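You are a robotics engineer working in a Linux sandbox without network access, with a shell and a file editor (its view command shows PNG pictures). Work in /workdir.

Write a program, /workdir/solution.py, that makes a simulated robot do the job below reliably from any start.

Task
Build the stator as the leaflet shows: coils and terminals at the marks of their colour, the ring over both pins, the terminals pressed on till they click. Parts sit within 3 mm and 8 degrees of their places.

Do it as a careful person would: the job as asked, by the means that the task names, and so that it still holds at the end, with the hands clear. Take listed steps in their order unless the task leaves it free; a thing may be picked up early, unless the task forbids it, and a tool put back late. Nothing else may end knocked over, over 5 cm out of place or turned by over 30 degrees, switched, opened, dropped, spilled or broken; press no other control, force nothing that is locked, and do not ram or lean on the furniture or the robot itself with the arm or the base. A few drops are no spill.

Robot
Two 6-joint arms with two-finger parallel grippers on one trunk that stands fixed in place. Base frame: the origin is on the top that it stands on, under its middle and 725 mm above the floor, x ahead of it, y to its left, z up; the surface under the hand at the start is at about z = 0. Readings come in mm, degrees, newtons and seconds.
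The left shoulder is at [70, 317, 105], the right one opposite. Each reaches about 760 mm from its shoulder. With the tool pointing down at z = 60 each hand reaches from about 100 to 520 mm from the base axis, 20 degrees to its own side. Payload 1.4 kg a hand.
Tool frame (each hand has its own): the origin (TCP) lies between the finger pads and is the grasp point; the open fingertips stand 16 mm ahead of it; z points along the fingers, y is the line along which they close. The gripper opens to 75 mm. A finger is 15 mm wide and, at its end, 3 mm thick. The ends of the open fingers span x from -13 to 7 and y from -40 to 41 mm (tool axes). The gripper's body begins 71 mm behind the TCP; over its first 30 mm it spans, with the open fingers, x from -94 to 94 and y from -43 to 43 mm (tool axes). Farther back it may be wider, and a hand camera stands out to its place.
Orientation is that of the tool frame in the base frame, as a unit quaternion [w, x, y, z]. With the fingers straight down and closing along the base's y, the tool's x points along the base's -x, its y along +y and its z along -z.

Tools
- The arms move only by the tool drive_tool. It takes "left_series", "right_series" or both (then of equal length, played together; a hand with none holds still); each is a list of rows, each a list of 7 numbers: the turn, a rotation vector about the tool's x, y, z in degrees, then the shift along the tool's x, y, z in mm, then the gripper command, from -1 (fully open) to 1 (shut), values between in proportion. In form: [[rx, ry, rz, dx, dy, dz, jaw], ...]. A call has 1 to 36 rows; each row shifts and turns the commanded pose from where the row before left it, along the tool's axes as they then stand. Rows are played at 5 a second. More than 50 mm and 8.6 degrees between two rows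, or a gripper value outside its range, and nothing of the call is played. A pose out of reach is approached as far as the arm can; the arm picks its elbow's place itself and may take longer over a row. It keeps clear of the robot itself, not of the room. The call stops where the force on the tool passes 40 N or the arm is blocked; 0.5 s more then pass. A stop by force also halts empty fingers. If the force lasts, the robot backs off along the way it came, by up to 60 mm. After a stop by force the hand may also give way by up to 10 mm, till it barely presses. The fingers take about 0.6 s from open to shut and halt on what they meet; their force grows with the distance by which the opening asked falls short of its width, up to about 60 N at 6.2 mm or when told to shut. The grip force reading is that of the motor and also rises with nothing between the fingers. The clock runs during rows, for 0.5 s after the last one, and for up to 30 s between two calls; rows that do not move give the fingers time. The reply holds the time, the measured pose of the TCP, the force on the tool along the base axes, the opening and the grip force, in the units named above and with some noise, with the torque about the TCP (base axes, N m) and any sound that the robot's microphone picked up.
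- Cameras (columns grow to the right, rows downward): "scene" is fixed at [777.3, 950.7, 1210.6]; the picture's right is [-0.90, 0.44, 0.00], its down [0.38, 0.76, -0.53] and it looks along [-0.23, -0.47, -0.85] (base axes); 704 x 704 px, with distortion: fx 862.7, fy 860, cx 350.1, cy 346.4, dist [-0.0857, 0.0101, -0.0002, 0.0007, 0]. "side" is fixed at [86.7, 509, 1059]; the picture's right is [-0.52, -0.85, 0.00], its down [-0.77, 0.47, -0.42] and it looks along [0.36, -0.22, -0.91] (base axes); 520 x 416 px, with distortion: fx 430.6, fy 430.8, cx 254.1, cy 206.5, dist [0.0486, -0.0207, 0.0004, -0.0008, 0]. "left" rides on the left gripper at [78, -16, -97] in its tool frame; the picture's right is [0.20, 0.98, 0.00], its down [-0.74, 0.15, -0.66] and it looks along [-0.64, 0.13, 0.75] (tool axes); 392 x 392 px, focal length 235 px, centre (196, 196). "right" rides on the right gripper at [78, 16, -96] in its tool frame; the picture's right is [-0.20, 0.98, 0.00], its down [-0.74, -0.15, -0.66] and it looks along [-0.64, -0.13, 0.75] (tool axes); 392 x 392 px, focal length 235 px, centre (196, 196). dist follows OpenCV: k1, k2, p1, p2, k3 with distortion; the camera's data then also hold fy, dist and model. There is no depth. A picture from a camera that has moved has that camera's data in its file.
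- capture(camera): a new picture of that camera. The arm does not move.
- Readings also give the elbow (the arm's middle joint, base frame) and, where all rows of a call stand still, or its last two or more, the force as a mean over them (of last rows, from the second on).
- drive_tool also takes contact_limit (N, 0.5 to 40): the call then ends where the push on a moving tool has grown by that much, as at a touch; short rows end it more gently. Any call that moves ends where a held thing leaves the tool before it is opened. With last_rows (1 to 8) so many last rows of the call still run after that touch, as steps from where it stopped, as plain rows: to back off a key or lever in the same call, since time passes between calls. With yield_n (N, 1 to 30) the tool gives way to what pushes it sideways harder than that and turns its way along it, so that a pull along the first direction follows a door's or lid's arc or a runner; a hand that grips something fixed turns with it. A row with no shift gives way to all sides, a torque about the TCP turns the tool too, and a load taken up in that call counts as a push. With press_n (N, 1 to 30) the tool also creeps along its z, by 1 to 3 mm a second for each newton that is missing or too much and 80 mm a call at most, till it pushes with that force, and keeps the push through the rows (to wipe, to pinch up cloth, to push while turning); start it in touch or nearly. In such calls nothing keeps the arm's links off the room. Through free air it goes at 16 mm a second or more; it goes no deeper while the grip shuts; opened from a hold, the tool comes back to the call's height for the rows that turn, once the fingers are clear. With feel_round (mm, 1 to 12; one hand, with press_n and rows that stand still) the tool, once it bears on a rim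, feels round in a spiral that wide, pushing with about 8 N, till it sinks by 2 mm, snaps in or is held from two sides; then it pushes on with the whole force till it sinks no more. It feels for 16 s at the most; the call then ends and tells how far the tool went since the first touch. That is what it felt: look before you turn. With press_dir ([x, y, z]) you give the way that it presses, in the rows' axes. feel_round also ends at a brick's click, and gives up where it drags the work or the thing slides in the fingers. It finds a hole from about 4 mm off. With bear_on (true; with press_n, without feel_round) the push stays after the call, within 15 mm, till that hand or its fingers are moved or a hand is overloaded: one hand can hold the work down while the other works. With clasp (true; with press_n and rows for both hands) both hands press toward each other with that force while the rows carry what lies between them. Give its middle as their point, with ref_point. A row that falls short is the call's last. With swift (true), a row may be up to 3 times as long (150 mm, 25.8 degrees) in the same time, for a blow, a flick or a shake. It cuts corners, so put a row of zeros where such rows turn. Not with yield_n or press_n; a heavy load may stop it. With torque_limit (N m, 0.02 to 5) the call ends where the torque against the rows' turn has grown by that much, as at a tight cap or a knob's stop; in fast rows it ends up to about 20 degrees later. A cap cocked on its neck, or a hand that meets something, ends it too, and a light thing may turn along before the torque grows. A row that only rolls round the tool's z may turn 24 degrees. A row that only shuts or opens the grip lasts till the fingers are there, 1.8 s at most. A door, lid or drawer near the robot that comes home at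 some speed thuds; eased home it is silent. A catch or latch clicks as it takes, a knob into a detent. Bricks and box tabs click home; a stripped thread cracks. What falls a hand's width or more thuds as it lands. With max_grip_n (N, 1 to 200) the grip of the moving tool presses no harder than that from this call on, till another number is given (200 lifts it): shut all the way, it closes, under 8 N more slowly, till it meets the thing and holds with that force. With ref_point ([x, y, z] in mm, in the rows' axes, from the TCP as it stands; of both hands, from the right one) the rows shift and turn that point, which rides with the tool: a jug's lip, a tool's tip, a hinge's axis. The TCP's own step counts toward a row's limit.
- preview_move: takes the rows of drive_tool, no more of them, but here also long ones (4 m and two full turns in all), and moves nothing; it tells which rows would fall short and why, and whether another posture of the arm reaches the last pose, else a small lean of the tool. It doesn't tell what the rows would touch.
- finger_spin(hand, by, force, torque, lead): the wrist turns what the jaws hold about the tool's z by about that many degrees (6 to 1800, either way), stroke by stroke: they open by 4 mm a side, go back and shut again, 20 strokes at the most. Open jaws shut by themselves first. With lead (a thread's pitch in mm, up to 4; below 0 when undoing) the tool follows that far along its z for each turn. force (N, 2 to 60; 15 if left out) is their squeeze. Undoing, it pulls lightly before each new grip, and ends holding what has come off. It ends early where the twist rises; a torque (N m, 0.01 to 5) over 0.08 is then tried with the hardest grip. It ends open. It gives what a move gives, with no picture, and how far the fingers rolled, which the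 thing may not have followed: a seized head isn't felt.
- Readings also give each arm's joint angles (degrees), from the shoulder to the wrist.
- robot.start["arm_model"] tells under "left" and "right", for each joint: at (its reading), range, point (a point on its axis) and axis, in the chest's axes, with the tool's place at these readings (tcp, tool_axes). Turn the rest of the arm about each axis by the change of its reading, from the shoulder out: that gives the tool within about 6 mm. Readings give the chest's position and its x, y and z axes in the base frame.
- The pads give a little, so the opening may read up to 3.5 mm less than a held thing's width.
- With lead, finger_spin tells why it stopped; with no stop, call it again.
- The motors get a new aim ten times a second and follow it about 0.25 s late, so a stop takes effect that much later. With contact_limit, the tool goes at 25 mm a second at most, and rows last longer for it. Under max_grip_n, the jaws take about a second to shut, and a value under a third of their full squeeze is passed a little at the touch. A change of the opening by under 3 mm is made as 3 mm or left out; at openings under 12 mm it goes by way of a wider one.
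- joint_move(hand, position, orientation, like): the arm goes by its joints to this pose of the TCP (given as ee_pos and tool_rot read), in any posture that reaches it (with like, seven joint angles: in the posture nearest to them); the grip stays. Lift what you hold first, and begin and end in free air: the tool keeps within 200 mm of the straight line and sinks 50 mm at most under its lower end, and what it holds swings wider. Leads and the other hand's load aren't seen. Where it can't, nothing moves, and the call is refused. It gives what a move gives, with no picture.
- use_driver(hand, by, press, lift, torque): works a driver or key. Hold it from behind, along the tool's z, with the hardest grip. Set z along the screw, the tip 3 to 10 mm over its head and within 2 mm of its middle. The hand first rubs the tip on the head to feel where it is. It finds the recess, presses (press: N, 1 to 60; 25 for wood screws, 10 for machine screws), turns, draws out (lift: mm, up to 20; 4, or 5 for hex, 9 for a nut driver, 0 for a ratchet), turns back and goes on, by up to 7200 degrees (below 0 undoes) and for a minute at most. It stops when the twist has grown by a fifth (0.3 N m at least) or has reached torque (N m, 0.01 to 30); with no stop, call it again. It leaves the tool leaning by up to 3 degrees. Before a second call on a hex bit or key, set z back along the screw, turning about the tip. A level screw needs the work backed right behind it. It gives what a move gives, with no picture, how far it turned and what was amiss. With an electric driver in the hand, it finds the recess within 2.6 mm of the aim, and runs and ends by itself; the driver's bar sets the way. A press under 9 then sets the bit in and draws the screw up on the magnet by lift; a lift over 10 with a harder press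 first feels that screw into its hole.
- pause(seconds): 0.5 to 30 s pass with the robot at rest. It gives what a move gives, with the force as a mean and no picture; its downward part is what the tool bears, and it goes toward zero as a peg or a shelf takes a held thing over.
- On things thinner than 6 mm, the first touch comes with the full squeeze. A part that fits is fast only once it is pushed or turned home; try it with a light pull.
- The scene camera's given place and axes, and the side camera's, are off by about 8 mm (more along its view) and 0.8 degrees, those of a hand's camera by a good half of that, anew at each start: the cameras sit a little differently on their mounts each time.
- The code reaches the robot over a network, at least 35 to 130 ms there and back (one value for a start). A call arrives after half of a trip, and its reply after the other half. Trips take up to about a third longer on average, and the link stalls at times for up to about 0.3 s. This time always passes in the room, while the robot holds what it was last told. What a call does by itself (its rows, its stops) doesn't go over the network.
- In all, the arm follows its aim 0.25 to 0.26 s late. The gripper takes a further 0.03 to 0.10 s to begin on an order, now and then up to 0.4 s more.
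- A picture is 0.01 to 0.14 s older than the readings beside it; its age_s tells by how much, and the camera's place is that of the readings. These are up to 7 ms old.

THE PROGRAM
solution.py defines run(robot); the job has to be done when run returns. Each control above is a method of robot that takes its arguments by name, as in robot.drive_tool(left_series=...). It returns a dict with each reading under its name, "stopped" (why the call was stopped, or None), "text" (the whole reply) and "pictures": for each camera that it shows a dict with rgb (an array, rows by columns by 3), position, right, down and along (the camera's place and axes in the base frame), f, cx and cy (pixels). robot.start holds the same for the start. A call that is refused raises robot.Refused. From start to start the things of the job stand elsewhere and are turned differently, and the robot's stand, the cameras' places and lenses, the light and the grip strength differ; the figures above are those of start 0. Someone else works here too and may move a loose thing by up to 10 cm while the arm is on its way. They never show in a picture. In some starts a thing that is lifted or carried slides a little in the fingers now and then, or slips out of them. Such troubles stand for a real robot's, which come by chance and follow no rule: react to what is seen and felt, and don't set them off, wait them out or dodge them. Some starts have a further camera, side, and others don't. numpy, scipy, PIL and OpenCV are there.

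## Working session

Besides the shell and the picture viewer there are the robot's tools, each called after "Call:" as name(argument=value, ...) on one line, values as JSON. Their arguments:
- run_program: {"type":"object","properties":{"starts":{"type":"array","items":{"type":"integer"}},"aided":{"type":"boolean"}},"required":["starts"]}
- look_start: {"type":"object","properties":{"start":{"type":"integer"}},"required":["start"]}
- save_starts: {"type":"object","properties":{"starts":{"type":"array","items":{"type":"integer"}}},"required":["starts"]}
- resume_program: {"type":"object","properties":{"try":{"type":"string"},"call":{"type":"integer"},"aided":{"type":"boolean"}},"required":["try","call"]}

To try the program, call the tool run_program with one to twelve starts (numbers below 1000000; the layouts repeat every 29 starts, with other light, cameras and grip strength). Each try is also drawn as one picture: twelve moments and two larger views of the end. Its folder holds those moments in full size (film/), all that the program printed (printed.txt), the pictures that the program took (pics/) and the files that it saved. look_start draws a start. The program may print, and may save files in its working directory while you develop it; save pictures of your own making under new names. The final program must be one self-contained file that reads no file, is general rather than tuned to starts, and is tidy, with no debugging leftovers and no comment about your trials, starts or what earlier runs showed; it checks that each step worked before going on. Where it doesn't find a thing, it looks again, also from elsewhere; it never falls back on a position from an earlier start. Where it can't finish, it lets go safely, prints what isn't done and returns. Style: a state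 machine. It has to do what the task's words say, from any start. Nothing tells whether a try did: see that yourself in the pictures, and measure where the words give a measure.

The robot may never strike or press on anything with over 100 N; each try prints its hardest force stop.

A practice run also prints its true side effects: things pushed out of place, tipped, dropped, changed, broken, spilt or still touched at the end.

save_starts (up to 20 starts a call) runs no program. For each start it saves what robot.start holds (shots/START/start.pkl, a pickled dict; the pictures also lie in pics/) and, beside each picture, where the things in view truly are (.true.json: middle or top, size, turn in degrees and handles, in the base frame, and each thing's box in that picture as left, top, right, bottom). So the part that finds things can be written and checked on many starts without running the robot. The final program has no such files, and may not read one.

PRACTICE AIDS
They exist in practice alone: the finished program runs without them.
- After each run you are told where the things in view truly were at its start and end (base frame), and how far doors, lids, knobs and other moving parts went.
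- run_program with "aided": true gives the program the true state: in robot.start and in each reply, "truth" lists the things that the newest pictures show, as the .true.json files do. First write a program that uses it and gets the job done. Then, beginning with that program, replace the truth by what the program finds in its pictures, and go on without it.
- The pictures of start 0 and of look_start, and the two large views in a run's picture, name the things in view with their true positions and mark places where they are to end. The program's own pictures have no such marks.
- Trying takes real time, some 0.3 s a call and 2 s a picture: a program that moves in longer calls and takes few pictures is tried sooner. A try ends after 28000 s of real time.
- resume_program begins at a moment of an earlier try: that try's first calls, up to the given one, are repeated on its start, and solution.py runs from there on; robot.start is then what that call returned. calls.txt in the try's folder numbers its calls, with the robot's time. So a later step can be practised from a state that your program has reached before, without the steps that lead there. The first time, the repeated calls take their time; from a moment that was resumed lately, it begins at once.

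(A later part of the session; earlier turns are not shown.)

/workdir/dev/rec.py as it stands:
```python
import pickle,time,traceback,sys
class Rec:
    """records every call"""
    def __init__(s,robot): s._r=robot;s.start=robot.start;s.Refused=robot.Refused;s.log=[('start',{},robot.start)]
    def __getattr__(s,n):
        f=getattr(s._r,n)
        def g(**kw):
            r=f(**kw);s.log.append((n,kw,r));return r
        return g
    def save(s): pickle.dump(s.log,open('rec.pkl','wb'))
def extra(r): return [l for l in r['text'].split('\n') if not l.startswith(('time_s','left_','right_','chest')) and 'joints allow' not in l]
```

View /workdir/v/a.png

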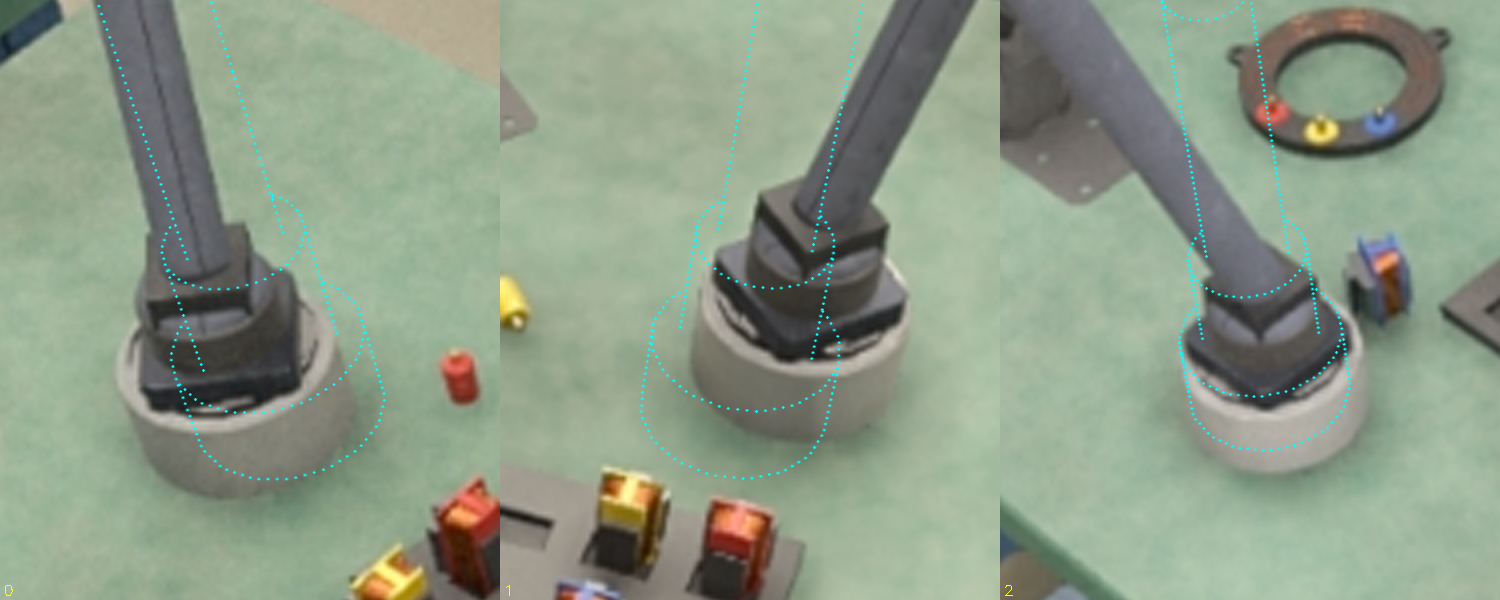

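```bash
cd /workdir; ls; wc -l src/*.py; cat solution.py; cat dev/harness.py dev/build.py dev/S.py
```

```text
dev
pics
runs
shots
solution.py
src
start0
v
   90 src/a_geometry.py
   82 src/b_shape.py
   99 src/c_models.py
  241 src/d_view.py
   67 src/e_kinematics.py
  141 src/f_arm.py
  169 src/g_finding.py
  128 src/h_world.py
  269 src/i_planning.py
  241 src/j_worker.py
  408 src/k_job.py
 1935 total
import sys;sys.path.insert(0,'/workdir/dev')
from harness import *
def run(robot): go(robot,resume=('015',198,'choose'))
"""dev wrapper: records calls, logs to file, pickles the job"""
import sys,time,pickle,traceback,builtins,os,glob
import S
from S import *
from rec import Rec,extra
def snapshot(job,name):
    keep=[(o,o.robot) for o in [job]+job.arms];views=(getattr(job,'views',None),)
    for o,_ in keep: o.robot=None
    job.views=[];cams=job.cameras;job.cameras={k:(copy.copy(v),h) for k,(v,h) in cams.items()}
    for v,_ in job.cameras.values(): v.__dict__.pop('likeness',None);v.rgb=None
    pickle.dump(job,open(name,'wb'))
    for o,r in keep: o.robot=r
    job.views=views[0];job.cameras=cams
def _shape_reduce(s): return (tuple,())
def go(robot,body=None,resume=None):
    r=Rec(robot);f=open('log.txt','w');t0=time.time();base=resume[1] if resume else 0
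    def pr(*a):
        tt=next((x[2]['time_s'] for x in r.log[::-1] if 'time_s' in x[2]),0)
        if a[0]=='STATE':
            if a[1] in('choose','fetch','set_down','insert_coil','lay_ring','fit_terminal'): snapshot(job,'snap_%d_%s.pkl'%(base+len(r.log)-1,a[1]))
            if a[1]=='choose': return
        builtins.print('[%d %.0fs p%d]'%(base+len(r.log)-1,tt,sum(x[0]=='capture' for x in r.log)),*['%.2f'%x if isinstance(x,(float,np.floating)) else np.array2string(x,precision=1) if isinstance(x,np.ndarray) and x.size<7 else x for x in a],file=f,flush=True)
    S.note=pr;S.print=lambda *a:pr('PRINT',*a);state=None
    if resume:
        job=pickle.load(open(glob.glob('/workdir/runs/%s*/snap_%d_%s.pkl'%resume)[0],'rb'))
        for o in [job]+job.arms: o.robot=r
        state=getattr(job,resume[2])
    else: job=S.Job(r)
    try: body(job,pr) if body else job.run(state)
    except BaseException: pr(traceback.format_exc())
    finally:
        pr('end real %.0f cpu %.0f'%(time.time()-t0,time.process_time()));r.save();snapshot(job,'snap_end.pkl')
import glob,sys
def text(): return '\n\n'.join(open(f).read().rstrip()+'\n' for f in sorted(glob.glob('/workdir/src/*.py')))
if __name__=='__main__': open('/workdir/solution.py','w').write(text())
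import glob as _g
for _f in sorted(_g.glob('/workdir/src/*.py')): exec(compile(open(_f).read(),_f,'exec'))
np.set_printoptions(suppress=True,precision=2,linewidth=200)
def note(*a): pass
```

```bash
cd /workdir; cat src/k_job.py
```

```text
# ---------------------------------------------------------------------------------------------- the job

STEPS = [("coil", colour, 4) for colour in COLOURS] + [("ring", None, 1)] + [("terminal", colour, 1) for colour in (YELLOW, RED, BLUE)]
MOST_TROUBLES, MOST_FETCHES = 12, 20


class Job:
    """The state machine. Each state is a method that returns the next one, and a Trouble in any leads to recover."""

    def __init__(self, robot):
        self.robot = robot
        self.world = World()
        self.arms = [Arm(robot, side) for side in ("left", "right")]
        self.arm = self.worker = None
        self.cameras, self.views = {}, []
        self.places = {}
        self.part = self.move = self.goals = None
        self.troubles = self.fetches = self.pushes = 0
        self.coils_checked = False

    def run(self, state=None):
        state = state or self.fold_arms
        while state:
            note("STATE", state.__name__)
            try:
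                state = state()
            except Trouble as trouble:
                print(f"Trouble: {trouble}.")
                self.troubles += 1
                state = self.recover if self.troubles < MOST_TROUBLES and self.world.leaflet is not None else self.give_up

    # ------------------------------------------------------------------ getting to know the bench

    def fold_arms(self):
        for arm in self.arms:
            arm.drive([np.array([arm.aim[0], *FOLDS[0], 0, arm.aim[5]])])
        return self.find_bench

    def fixed_view(self, name, pose=None, bodies=()):
        return View(self.robot.capture(camera=name)["pictures"][name], pose, bodies)

    def find_bench(self):
        """Finds the housing roughly, gives the work to the nearer arm and swings the other away."""
        world = self.world
        views = {name: self.fixed_view(name) for name in ("scene", "side") if name in self.robot.start["pictures"]}
        found = {name: find_housing(view) for name, view in views.items()}
        score, world.housing = max(found.values(), key=lambda item: item[0])
        for swing, arm in itertools.product((0, -40, 40, -80), self.arms):
            if score < 4:
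                arm.drive([np.array([swing * np.sign(arm.base[1]), *FOLDS[0], 0, 0])] * 2)
                score, world.housing = max((score, world.housing), find_housing(arm.look()), key=lambda item: item[0])
        note("housing", score, [item[0] for item in found.values()], world.housing[:3, 3])
        self.cameras = {name: (views[name], pose if norm(pose[:3, 3] - world.housing[:3, 3]) < 60 else None) for name, (_, pose) in found.items()}
        self.arm, idle = sorted(self.arms, key=lambda arm: norm(arm.base - world.housing[:3, 3]))
        idle.drive([np.array([50 * np.sign(idle.base[1]), *FOLDS[0], 0, 0])])
        world.stand, world.idle_arm = self.arm.base, idle_blocks(idle)
        self.worker = Worker(self.arm, world)
        return self.overview

    def overview(self):
        """Looks at the housing from high up, and finds the leaflet beyond it."""
        world, worker, arm = self.world, self.worker, self.arm
        middle, outward = world.housing[:3, 3], bearing(world.housing[:3, 3] - arm.base)
        for point, distance in ((middle, 320), (middle + polar(150, outward + 40, 60), 420), (middle + polar(150, outward - 40, 60), 420)):
            self.views.append(worker.look_at(point, distance))
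            housing = worker.see_housing(self.views[-1])
            if housing is not None:
                worker.learn(self.views[-1], housing)
        if not arm.sightings:
            raise Trouble("the housing isn't found")
        for view, housing in self.cameras.values():
            if housing is not None:
                view.pose = shift(world.housing[:3, 3] - housing[:3, 3]) @ view.pose
        fixed = [view for view, housing in self.cameras.values() if housing is not None]
        score, leaflet = find_leaflet([arm.placed(view) for view in self.views] + fixed, world.housing)
        note("leaflet", score, leaflet[:3, 3], bearing(leaflet[:3, 0]))
        world.leaflet = leaflet
        return self.calibrate

    def calibrate(self):
        """Looks at the housing in many postures, to learn where the readings lead, where the fingers are and where the pins are."""
        world, worker, arm = self.world, self.worker, self.arm
        views, pins = [], np.zeros(2)
        for distance, width in zip((240, 240, 200, 200, 170, 170, 170, 200, 170), itertools.cycle((20, 55, 32, 10, 70))):
            arm.open_to(width)
            joints, steepness = worker.viewpoints(apply(world.housing, RIM * Z), distance)
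            joints = joints[steepness > 0.6]
            if len(joints):
                known = np.array([sighting[0] for sighting in arm.sightings] + [arm.aim])
                novelty = norm((joints[:, None] - known) * [1, 1, 1, 1, 1.5, 0.7], axis=-1).min(1)
                worker.travel(joints[(novelty - norm(joints - arm.aim, axis=1) / 8).argmax()])
                views.append(worker.look())
                housing = worker.see_housing(views[-1])
                if housing is not None:
                    shots = [(views[-1].among([(housing_shape(), housing)]), pins_shape())]
                    pins += [fit_pose(shots, housing @ turn(yaw * Z), [0.3] * 6, (2,))[1] for yaw in (0, 180)]
                    worker.learn(views[-1], housing)
        if pins[1] > pins[0]:
            world.housing = world.housing @ turn(180 * Z)
            arm.sightings = [(joints, seen @ turn(180 * Z)) for joints, seen in arm.sightings]
        share = arm.calibrate_fingers(views)
        note("calibrated", len(arm.sightings), pins, share, arm.errors, difference(arm.eye, arm.mount), world.housing[:3, 3])
        for view in self.views + views:
            world.observe(arm.placed(view))
        self.views = []
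        return self.survey

    def count(self, kind, colour, placed=(False, True)):
        return sum(part.kind == kind and colour in (None, part.colour) and part.placed in placed for part in self.world.parts)

    def all_known(self):
        return all(self.count(kind, colour) >= count for kind, colour, count in STEPS)

    def hints(self):
        """For each cell of the bench, how likely a missing part is there."""
        world = self.world

        def near(place, radius):
            return np.exp(-(norm(world.cells[..., :2] - place[:2], axis=-1) / radius) ** 2)

        hints = 0.02 * near(world.housing[:3, 3], 500) + sum(0.1 * near(place, 110) for place in world.lost)
        for name, (first, _) in self.cameras.items():
            view = self.fixed_view(name, first.pose, world.bodies() + [(labels_shape(), world.housing)])
            tints = view.likeness[..., :3].sum(-1) * view.uncovered()
            specks = tints * (cv2.dilate(cv2.blur(tints, (41, 41)), np.ones((41, 41))) < 0.4)
            hints += sample(cv2.GaussianBlur(specks, (0, 0), 3), view.project(world.cells + 15 * Z))
        return hints * ramp(norm(world.cells - self.arm.base, axis=-1), 900, 600) * ramp(norm(world.cells - world.housing[:3, 3], axis=-1), 800, 500)

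    def survey(self):
        """Looks wherever the top hasn't been seen well lately, until all parts are known."""
        world = self.world
        hints = self.hints()
        for _ in range(16):
            if self.all_known():
                break
            point = world.cells.reshape(-1, 3)[cv2.GaussianBlur(hints * ramp(world.detail, 0.9, 0.6), (0, 0), 7).argmax()]
            hints *= 1 - 0.9 * np.exp(-(norm(world.cells - point, axis=-1) / 110) ** 2)
            with suppress(Trouble):
                world.observe(self.worker.look_at(point, 230))
            note("survey", point, len(world.parts))
        world.lost = []
        return self.choose

    def search(self):
        """Starts the survey anew, because a part isn't where it was."""
        self.world.detail[:] = 0
        self.fetches += 3
        return self.survey

    # ------------------------------------------------------------------ fetching

    def free_places(self, kind, colour):
        """Where a part of this sort may go, as poses in the housing's frame."""
        if kind == "coil":
            taken = [self.slot_of(place) for part, place in self.places.items() if part.placed and part.kind == "coil"]
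            return np.array([slot_pose(slot) for slot in range(12) if slot_colour(slot) == colour and slot not in taken])
        ring = shift(COIL_TOP * Z)
        return ring[None] if kind == "ring" else ring @ post_pose(colour) @ spin(2, np.arange(0, 360, 15.0))

    @staticmethod
    def slot_of(place):
        return round(bearing(place[:3, 3]) / 30) % 12

    def release_poses(self, part):
        """A coil is let go a little above its place, since the fingers have no room lower down."""
        return raised(self.world.housing, 4 * (part.kind == "coil")) @ self.free_places(part.kind, part.colour)

    def choose(self):
        """Picks the next part in the leaflet's order, the handiest of its sort."""
        world = self.world
        for kind, colour, count in STEPS:
            if kind != "coil" and not self.coils_checked:
                return self.check_coils
            if self.count(kind, colour, [True]) < count:
                parts = world.loose(kind, colour)
                if self.fetches > MOST_FETCHES:
                    return self.give_up
                if not parts or world.lost and not self.all_known():
                    return self.search
                moves = [plan_move(world, self.arm, part, self.release_poses(part), False) for part in parts]
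                self.part = parts[np.argmin([(move.cost if move else 20) + 10 * part.failures for move, part in zip(moves, parts)])]
                return self.fetch
        return self.check_all

    def fetch(self):
        worker, part = self.worker, self.part
        self.fetches += 1
        if part.detail < 1.2:
            sort = str(part)
            worker.look_closely(part)
            if str(part) != sort:
                return self.choose
        self.move = worker.hover(part, self.release_poses(part))
        if self.move is None:
            worker.drag(part)
            return self.choose
        worker.take(part, self.move)
        if self.move.goal is None:
            return self.set_down
        self.places[part] = self.free_places(part.kind, part.colour)[self.move.goal]
        self.pushes = 0
        return {"coil": self.insert_coil, "ring": self.lay_ring, "terminal": self.fit_terminal}[part.kind]

    def set_down(self):
        """Sets the held part down on the bench, to take it again with a better grasp."""
        worker, arm, part, move = self.worker, self.arm, self.part, self.move
        worker.travel(arm.joints_for(raised(move.pose, HOVER) @ inverse(worker.in_hand)))
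        worker.check_hold(worker.look())
        worker.carry(raised(move.pose, 9))
        stopped = worker.carry(raised(move.pose, -5), mm=3, contact_limit=5)
        note("set down", bool(stopped), difference(arm.pose @ worker.in_hand, move.pose), arm.read("ft_force"))
        worker.let_go(move.grasp.opening)
        arm.grip(move.grasp.opening + 16)
        worker.inspect(worker.look(), part)
        return self.choose

    # ------------------------------------------------------------------ fitting

    def aim(self):
        """Measures the held part and the housing in one picture. Returns the part's place as this posture has it."""
        worker = self.worker
        view = worker.look()
        worker.check_hold(view)
        housing = worker.see_housing(view, (4, 4, 4, 1, 1, 1))
        if housing is None:
            raise Trouble("the housing can't be made out")
        note("housing", difference(housing, self.world.housing))
        place = housing @ self.places[self.part]
        if self.part.kind == "terminal":
            place = place @ turn(bearing((inverse(place) @ self.part.pose)[:3, 0]) * Z)
        hand = raised(place, 5) @ inverse(worker.in_hand)
        if angle_between(hand[:3, 2], -Z) > 24 or not slack(self.arm.joints_for(hand)) > 0:
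            raise Trouble(f"the {self.part} has turned in the fingers")
        return place

    def bring_over(self, height):
        """Carries the held part to that height over its place. Returns the place."""
        worker = self.worker
        worker.travel(self.arm.joints_for(raised(self.world.housing @ self.places[self.part], height) @ inverse(worker.in_hand)))
        return self.aim()

    def line_up(self, place, height):
        """Holds the part just over its place, as exactly as picture and joints allow. Returns the place."""
        self.worker.settle(raised(place, height + 1) @ inverse(self.worker.in_hand), 2)
        place = self.aim()
        if norm(self.offset(place)[:2]) > 0.9 or norm(self.offset(place)[3:]) * self.part.shape.radius > 50:
            self.worker.settle(raised(place, height) @ inverse(self.worker.in_hand))
        note("lined up", self.offset(place))
        return place

    def offset(self, place):
        """How far the held part lies from a place by the readings, in that place's axes."""
        return difference(inverse(place) @ self.arm.pose @ self.worker.in_hand, np.eye(4))

    def slide_in(self, place, clear, down, enough):
        """Lowers the held part from the height clear to the height down; where it stops over enough, it feels for the way in."""
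        worker = self.worker
        for _ in range(3):
            place = self.line_up(place, clear)
            worker.carry(raised(place, down), mm=4, contact_limit=8)
            note("in", self.offset(place))
            if self.offset(place)[2] > enough:
                worker.feel_in(8, 4)
                note("felt", self.offset(place))
            if self.offset(place)[2] < enough:
                return
            worker.lift(clear - self.offset(place)[2])
        raise Trouble(f"the {self.part} doesn't go in")

    def insert_coil(self):
        """Lowers the coil between its neighbours a little farther out, where the gap is wider, and then into its slot."""
        worker, slot = self.worker, self.slot_of(self.places[self.part])
        place = self.bring_over(72)
        if any(part.placed and abs(wrap(30 * (self.slot_of(other) - slot))) == 30 for part, other in self.places.items()):
            worker.settle(place @ shift([4, 0, 56]) @ inverse(worker.in_hand), 1.3)
            if worker.carry(place @ shift([4, 0, 42]), mm=4, contact_limit=10) and self.offset(place)[2] > 47:
                raise Trouble(f"the {self.part} meets its neighbour")
        self.slide_in(place, 34, 4, 16)
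        worker.let_go(self.move.grasp.width + 5)
        return self.check_seat

    def lay_ring(self):
        self.slide_in(self.bring_over(34), 18, -3, 6)
        self.worker.let_go(self.move.grasp.width + 8)
        return self.check_seat

    def fit_terminal(self):
        worker, arm = self.worker, self.arm
        clicks, place = arm.clicks, self.bring_over(36)
        self.slide_in(place, 17, -1, 7)
        for _ in range(2):
            if arm.clicks == clicks:
                worker.feel_in(30, 2)
                note("pressed", self.offset(place), arm.clicks - clicks)
        self.part.clicked = arm.clicks > clicks
        worker.let_go(self.move.grasp.width + 8)
        return self.check_seat

    # ------------------------------------------------------------------ checking

    def measure(self, views, part):
        """The part as views of the housing show it at or over its place, or None."""
        world, place = self.world, self.world.housing @ self.places[part]
        sigma = (2, 2, 5, 2, 2, 2) if part.kind == "ring" else (0.5, 0.5, 5, 2, 2, 2)
        lifts = (0, 4, 9, 16, 24, 30) if part.kind == "coil" else (0, 4, 9, 14)
        fits = [refined(view.among(world.bodies(part)), replace(part, pose=raised(place, lift)), sigma, (3, 2, 1.5))
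                for view in views for lift in lifts]
        best = max(fits, key=lambda fit: fit.quality, default=None)
        note("MEASURE", part, best and difference(inverse(place) @ best.pose, np.eye(4)), [round(fit.quality) for fit in fits])
        return best if best and best.quality else None

    def housing_views(self, *views):
        """The views that show the housing, placed by it."""
        found = [(view, self.worker.see_housing(view, (4, 4, 4, 1, 1, 1))) for view in views]
        return [view.moved(self.world.housing @ inverse(housing)) for view, housing in found if housing is not None]

    def judge(self, part, found, too_high):
        """Takes a measured part as placed, has it pushed home, or gives it back to the loose ones. Returns the next state."""
        world, place = self.world, self.world.housing @ self.places[part]
        self.part, part.placed, part.detail = part, False, 0.0
        if found is None:
            world.lose(part)
            return self.search
        part.pose = found.pose
        offset = difference(inverse(place) @ found.pose, np.eye(4))
        lined_up = norm(offset[:2]) < 2.5 and norm(offset[3:5]) < 7 and (part.kind == "terminal" or abs(offset[5]) < 6)
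        if part.kind == "terminal" and self.pushes and offset[2] < 1.5:
            part.clicked = part.clicked or self.pushes > 1
        if lined_up and offset[2] < too_high and (part.clicked or part.kind != "terminal"):
            part.pose, part.placed, self.fetches = place, True, 0
        elif lined_up and offset[2] < {"coil": 26, "ring": 10, "terminal": 10}[part.kind] and self.pushes < 3:
            return self.push_home
        else:
            part.failures += 1
        return self.choose

    def check_seat(self):
        """Looks whether the part that was let go sits in its place, from elsewhere too if it doesn't seem so."""
        worker, part = self.worker, self.part
        place = self.world.housing @ self.places[part]
        part.pose = place
        found = self.measure(self.housing_views(worker.look()), part)
        if found is None or norm(found.place - place[:3, 3]) > 3:
            found = self.measure(self.housing_views(worker.look_at(place[:3, 3], 170)), part)
        return self.judge(part, found, 3)

    def push_home(self):
        worker, part = self.worker, self.part
        self.pushes += 1
        clicks = self.arm.clicks
        points = {"coil": [[1, 0, 25.5]], "terminal": [[0, 0, 14]], "ring": [polar(54, -75, RING_TOP - COIL_TOP)]}[part.kind]
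        worker.push_down(apply(part.pose, points[0]), 30 if part.kind == "terminal" else 12)
        part.clicked = part.clicked or self.arm.clicks > clicks
        return self.check_seat

    def check_parts(self, parts, too_high):
        """Measures placed parts from two sides. Returns the next state if one of them isn't home."""
        middle = apply(self.world.housing, COIL_TOP * Z)
        views = self.housing_views(self.worker.look_at(middle, 190), self.worker.look_at(middle, 190, anew=True))
        for part in parts:
            found = self.measure(views, part)
            if found is None or norm(found.place - part.place) > too_high:
                self.part, self.pushes = part, 0
                return self.check_seat
        return None

    def check_coils(self):
        state = self.check_parts([part for part in self.world.parts if part.placed], 3)
        self.coils_checked = state is None
        self.fetches += 2
        return state or self.choose

    def check_all(self):
        return self.check_parts([part for part in self.world.parts if part.placed and part.kind != "coil"], 3) or self.finish

    # ------------------------------------------------------------------ trouble and the end

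    def recover(self):
        """Lifts the hand clear, and sets aside what it holds."""
        worker, arm, part = self.worker, self.arm, self.part
        if part and not part.placed:
            part.detail, part.failures = 0.0, part.failures + 1
        if arm.pose[2, 3] < 150:
            worker.lift(45)
        if not worker.held:
            return self.choose
        worker.check_hold(worker.look())
        self.move = plan_rest(self.world, arm, part, replace(self.move.grasp, pose=inverse(worker.in_hand)))
        return self.set_down if self.move else self.give_up

    def give_up(self):
        """Says what isn't done, and lets go of what the hand holds."""
        for kind, colour, count in STEPS:
            left = count - self.count(kind, colour, [True])
            if left:
                print(f"Not done: {left} x {Part(kind, colour, None)} not in place.")
        self.troubles = -np.inf
        return self.finish

    def finish(self):
        with suppress(Trouble):
            if self.worker:
                self.worker.travel(np.array([self.arm.aim[0], *FOLDS[0], 0, 0]))
        return None


def run(robot):
    Job(robot).run()
```

```bash
cd /workdir; cat src/j_worker.py
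```

```text
# ---------------------------------------------------------------------------------------------- moving and looking

WRISTS = np.array([turn(-lean * Y) @ turn(tilt * X) @ turn(roll * Z) @ FLIP for lean in range(-30, 61, 15)
                   for tilt in range(-40, 41, 20) for roll in range(-105, 106, 30)])
SIGHT = np.array([0, -0.28, 0.96])


class Trouble(Exception):
    """A step didn't work."""


class Worker:
    """An arm at the bench: it travels, looks, and takes and lets go of parts."""

    def __init__(self, arm, world):
        self.arm, self.world = arm, world
        self.held = None
        self.in_hand = np.eye(4)

    @property
    def load(self):
        return None if self.held is None else apply(self.in_hand, self.held.shape.edges[::12, 0])

    def drive(self, path, **options):
        stopped = self.arm.drive(path, **options)
        if stopped:
            note("STOPPED", stopped[:110], self.arm.read("ft_force"))
        if self.held and (self.arm.width < 8 or "left the tool" in (stopped or "")):
            part, self.held = self.held, None
            part.pose = self.arm.pose @ self.in_hand
            self.world.lose(part)
            raise Trouble(f"the {part} has slipped out")
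        return stopped

    def travel(self, goal):
        arm = self.arm
        path = plan_path(arm, Obstacles(self.world, self.held), goal, arm.span, self.load)
        if path is None:
            raise Trouble("there is no clear way")
        if self.drive(path + [goal]):
            raise Trouble("the arm was stopped on its way")

    def look(self):
        view = self.arm.look()
        if self.held:
            self.held.pose = view.hand @ self.in_hand
        return view

    def viewpoints(self, point, distance):
        """The clear postures in which the camera sees a point from that far, and how steeply it looks down in each."""
        arm, obstacles = self.arm, Obstacles(self.world, self.held)
        hands = shift(point) @ turn(bearing(point - arm.base) * Z) @ WRISTS @ shift(-apply(arm.eye, distance * SIGHT))
        joints, towards = arm.joints_for(hands), (hands @ arm.eye)[:, :3, 3] - point
        keep = (slack(joints) > 3) & (towards[:, 2] > 0.3 * distance)
        if keep.any():
            sight_line = apply(arm.eye, np.linspace(20, distance - 70, 12)[:, None] * SIGHT)
            keep[keep] = ((travel_depth(arm, obstacles, joints[keep], arm.span, self.load) < 0)
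                          & (obstacles.depth(hands[keep], sight_line, 2) < 0))
        return joints[keep], towards[keep, 2] / distance

    def look_at(self, point, distance, anew=False):
        """Takes a picture of a point, from about that far and as steeply as may be; anew, from another side than now."""
        if not self.held:
            self.arm.open_to(70)
        options = [(joints, abs(norm(joints - self.arm.aim) - 130 * anew) / (80 - 50 * anew) + 8 * (1 - steepness) + 4 * abs(np.log(factor)))
                   for factor in (0.75, 1, 1.3, 1.7) for joints, steepness in zip(*self.viewpoints(point, factor * distance))]
        if not options:
            raise Trouble("the camera can't get there")
        self.travel(min(options, key=lambda option: option[1])[0])
        return self.look()

    def see_housing(self, view, sigma=(8, 8, 8, 2, 2, 2), reaches=(5, 3, 2, 1.5)):
        """The housing's pose by a view, or None."""
        view = view.among([(part.shape, part.pose) for part in self.world.parts])
        guess = self.world.housing
        for search in (False, True):
            if search:
                pose = find_housing(view, guess[:2, 3] - 170, guess[:2, 3] + 170)[1]
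                guess = pose @ turn(180 * Z) if pose[:3, 0] @ guess[:3, 0] < 0 else pose
                sigma, reaches = (15, 15, 15, 4, 4, 4), (7, 5, 3, 2, 1.5)
            pose, share, length = fit_pose([(view, housing_shape())], guess, sigma, reaches)
            if share > 0.3 and length > 150 and colour_agreement(view, housing_shape(), pose) > 0.4:
                return pose
        return None

    def learn(self, view, housing):
        """Takes a sighting of the housing into the arm's calibration."""
        self.arm.sightings.append((view.joints, inverse(view.pose) @ housing))
        self.world.housing = self.arm.calibrate(self.world.housing)
        self.arm.placed(view)

    def line(self, pose, mm=12, shake=False, **options):
        """Moves the hand straight to a pose. Returns why it stopped early, or None."""
        arm = self.arm
        start = arm.hand_pose(arm.aim)
        count = int(norm(pose[:3, 3] - start[:3, 3]) / mm) + 1
        path = list(arm.joints_for(np.array([between(start, pose, (row + 1) / count) for row in range(count)])))
        if not slack(np.array(path)).min() > -2:
            raise Trouble("a pose is out of reach")
        return self.drive(path[:-1] + shaken(path[-1]) if shake else path, **options)

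    def lift(self, height):
        """Raises the hand straight up, as far as the arm allows."""
        arm = self.arm
        path = arm.joints_for(np.array([raised(arm.hand_pose(arm.aim), step) for step in np.linspace(0, height, int(height / 8) + 2)[1:]]))
        self.drive(list(itertools.takewhile(lambda joints: slack(joints) > -1, path)) or [arm.aim])

    def settle(self, pose, tolerance=0.9):
        """Brings the hand to a pose in free air, as closely as the joints' friction allows."""
        arm = self.arm
        for _ in range(3):
            if self.line(pose, shake=True):
                raise Trouble("the hand was stopped")
            arm.aim = arm.aim + 0.8 * (arm.joints - arm.aim)
            note("  settle", difference(arm.pose, pose))
            if norm(difference(arm.pose, pose)[:3] * [1, 1, 0.5]) < tolerance:
                break

    def lower(self, pose):
        """Lowers the hand to a pose, and makes up for what it falls short."""
        aim = pose
        for _ in range(3):
            stopped = self.line(aim, 6, contact_limit=10)
            gap = difference(pose, self.arm.pose)[:3]
            note("  lower", -gap, self.arm.read("ft_force"))
            if stopped and gap[2] < -4.5:
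                raise Trouble("something is under the fingers")
            if stopped or norm(gap * [0.6, 0.6, 1]) < 1.1:
                break
            aim = shift(gap) @ aim

    def inspect(self, view, part):
        self.world.observe(view, part)
        if part not in self.world.parts:
            raise Trouble(f"the {part} isn't where it was")

    def look_closely(self, part):
        self.inspect(self.look_at(part.place, 110 + 1.5 * part.shape.radius), part)

    def hover(self, part, goals):
        """Brings the open hand over a part until the plan for it stands. Returns the move, or None if there is none."""
        arm, move = self.arm, None
        for attempt in range(6):
            move = plan_move(self.world, arm, part, goals, favourite=move and move.grasp)
            if move is None:
                return None
            gap = difference(raised(move.hand, HOVER), arm.hand_pose(arm.aim))
            note("take", part, part.place, part.pose[2, :3], bearing(part.pose[:3, 0]), part.quality, "grasp", grasps_of(part.kind).index(move.grasp), move.goal, move.cost, gap)
            if attempt and norm(gap[:3]) < 12 and norm(gap[3:]) < 14:
                return move
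            arm.open_to(move.grasp.opening + 16)
            self.travel(arm.joints_for(raised(move.hand, HOVER)))
            self.inspect(self.look(), part)
        raise Trouble(f"the {part} can't be made out")

    def take(self, part, move):
        """Grips a part from the hover and lifts it."""
        arm, grasp = self.arm, move.grasp
        arm.open_to(grasp.opening)
        self.settle(raised(move.hand, 18), 2.5)
        self.lower(move.hand)
        arm.grip(0)
        note("shut", arm.width, arm.read("grasp_force"), arm.read("ft_force"))
        if not -4.5 < arm.width - grasp.width < 2.5:
            self.let_go(grasp.opening)
            raise Trouble(f"the {part} isn't gripped")
        self.held, self.in_hand = part, inverse(grasp.pose)
        gap = apply(inverse(arm.pose), move.hand[:3, 3]) * [1, 0, 1]
        self.in_hand = shift(gap) @ self.in_hand
        self.lift(HOVER + 8)
        self.check_hold(self.look())
        note("in hand", difference(self.in_hand, inverse(grasp.pose)))

    def check_hold(self, view):
        """Measures how the held part lies in the hand; if it has slid, it is sought more widely."""
        part, own = self.held, view.moved(inverse(view.hand))
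        sigma = (2, 0.7, 0.4 if part.kind == "terminal" else 2, 1.5, 6, 1.5)
        found = refined(own, replace(part, pose=self.in_hand), sigma, (6, 4, 2.5, 1.5))
        slid = [turn(angle * Y) @ shift([x, 0, z]) @ self.in_hand for angle, x, z in
                ((15, 0, 0), (-15, 0, 0), (32, 0, 0), (-32, 0, 0), (0, 0, 5), (0, 5, 0), (0, -5, 0))]
        for pose in slid:
            other = refined(own, replace(part, pose=shift(10 * Z) @ pose @ shift(-10 * self.in_hand[2, :3])), (3, 0.7, 3, 1.5, 10, 1.5), (5, 3, 1.5))
            found = other if other.quality > 1.3 * found.quality + 10 else found
        note("hold", found.quality, difference(found.pose, self.in_hand), self.arm.width)
        if found.quality:
            self.in_hand = found.pose
        part.pose = view.hand @ self.in_hand

    def drag(self, part):
        """Rakes a part nearer that lies too far to be gripped."""
        arm = self.arm
        arm.open_to(0)
        for attempt in range(2):
            plan = plan_drag(self.world, arm, part)
            if plan is None:
                raise Trouble(f"there is no way to take the {part}")
            hand, stroke = plan
            note("drag", part, part.place, stroke, hand[:3, 3], arm.joints_for(hand))
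            self.travel(arm.joints_for(raised(hand, HOVER)))
            if not attempt:
                self.inspect(self.look(), part)
        self.settle(raised(hand, 22), 2.5)
        stopped = self.line(raised(hand, -3), 3, contact_limit=5)
        note("  down", stopped, difference(arm.pose, hand))
        self.line(shift(stroke) @ arm.hand_pose(arm.aim), 5, contact_limit=20)
        note("  raked", difference(arm.pose, hand), arm.read("ft_force"))
        self.line(shift(-4 * stroke / norm(stroke) + 4 * Z) @ arm.hand_pose(arm.aim))
        self.lift(HOVER)
        part.pose, part.detail = shift(stroke) @ part.pose, 0.0

    def push_down(self, point, force):
        """Presses on a point with the nearly shut fingertips."""
        arm, obstacles = self.arm, Obstacles(self.world)
        hands = shift(point) @ spin(2, np.arange(0, 360, 15.0)) @ FLIP @ shift([-0.6, 0, -16])
        joints = arm.joints_for(hands)
        depths = np.where(slack(joints) > 4, arm_depth(arm, obstacles, np.nan_to_num(joints), 7, 1).clip(-10), np.inf)
        hand = hands[(depths + norm(np.nan_to_num(joints) - arm.aim, axis=1) / 50).argmin()]
        arm.open_to(7)
        self.travel(arm.joints_for(raised(hand, 30)))
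        self.settle(raised(hand, 12))
        self.line(raised(hand, 1), 4, contact_limit=5)
        self.drive([arm.aim] * 12, press_n=force)
        note("pushed", difference(arm.pose, hand), arm.clicks)
        self.lift(HOVER + 8)

    def carry(self, pose, **options):
        """Moves the held part straight to a pose."""
        return self.line(pose @ inverse(self.in_hand), **options)

    def feel_in(self, force, radius):
        """Presses the held part straight down, feeling round for its hole."""
        arm = self.arm
        return self.drive([arm.aim] * 2, press_n=force, feel_round=radius, press_dir=(-arm.pose[2, :3]).tolist())

    def let_go(self, width):
        """Opens the fingers and lifts them clear."""
        arm = self.arm
        if self.held:
            self.held.pose, self.held = arm.pose @ self.in_hand, None
        arm.grip(width)
        self.lift(HOVER)
```

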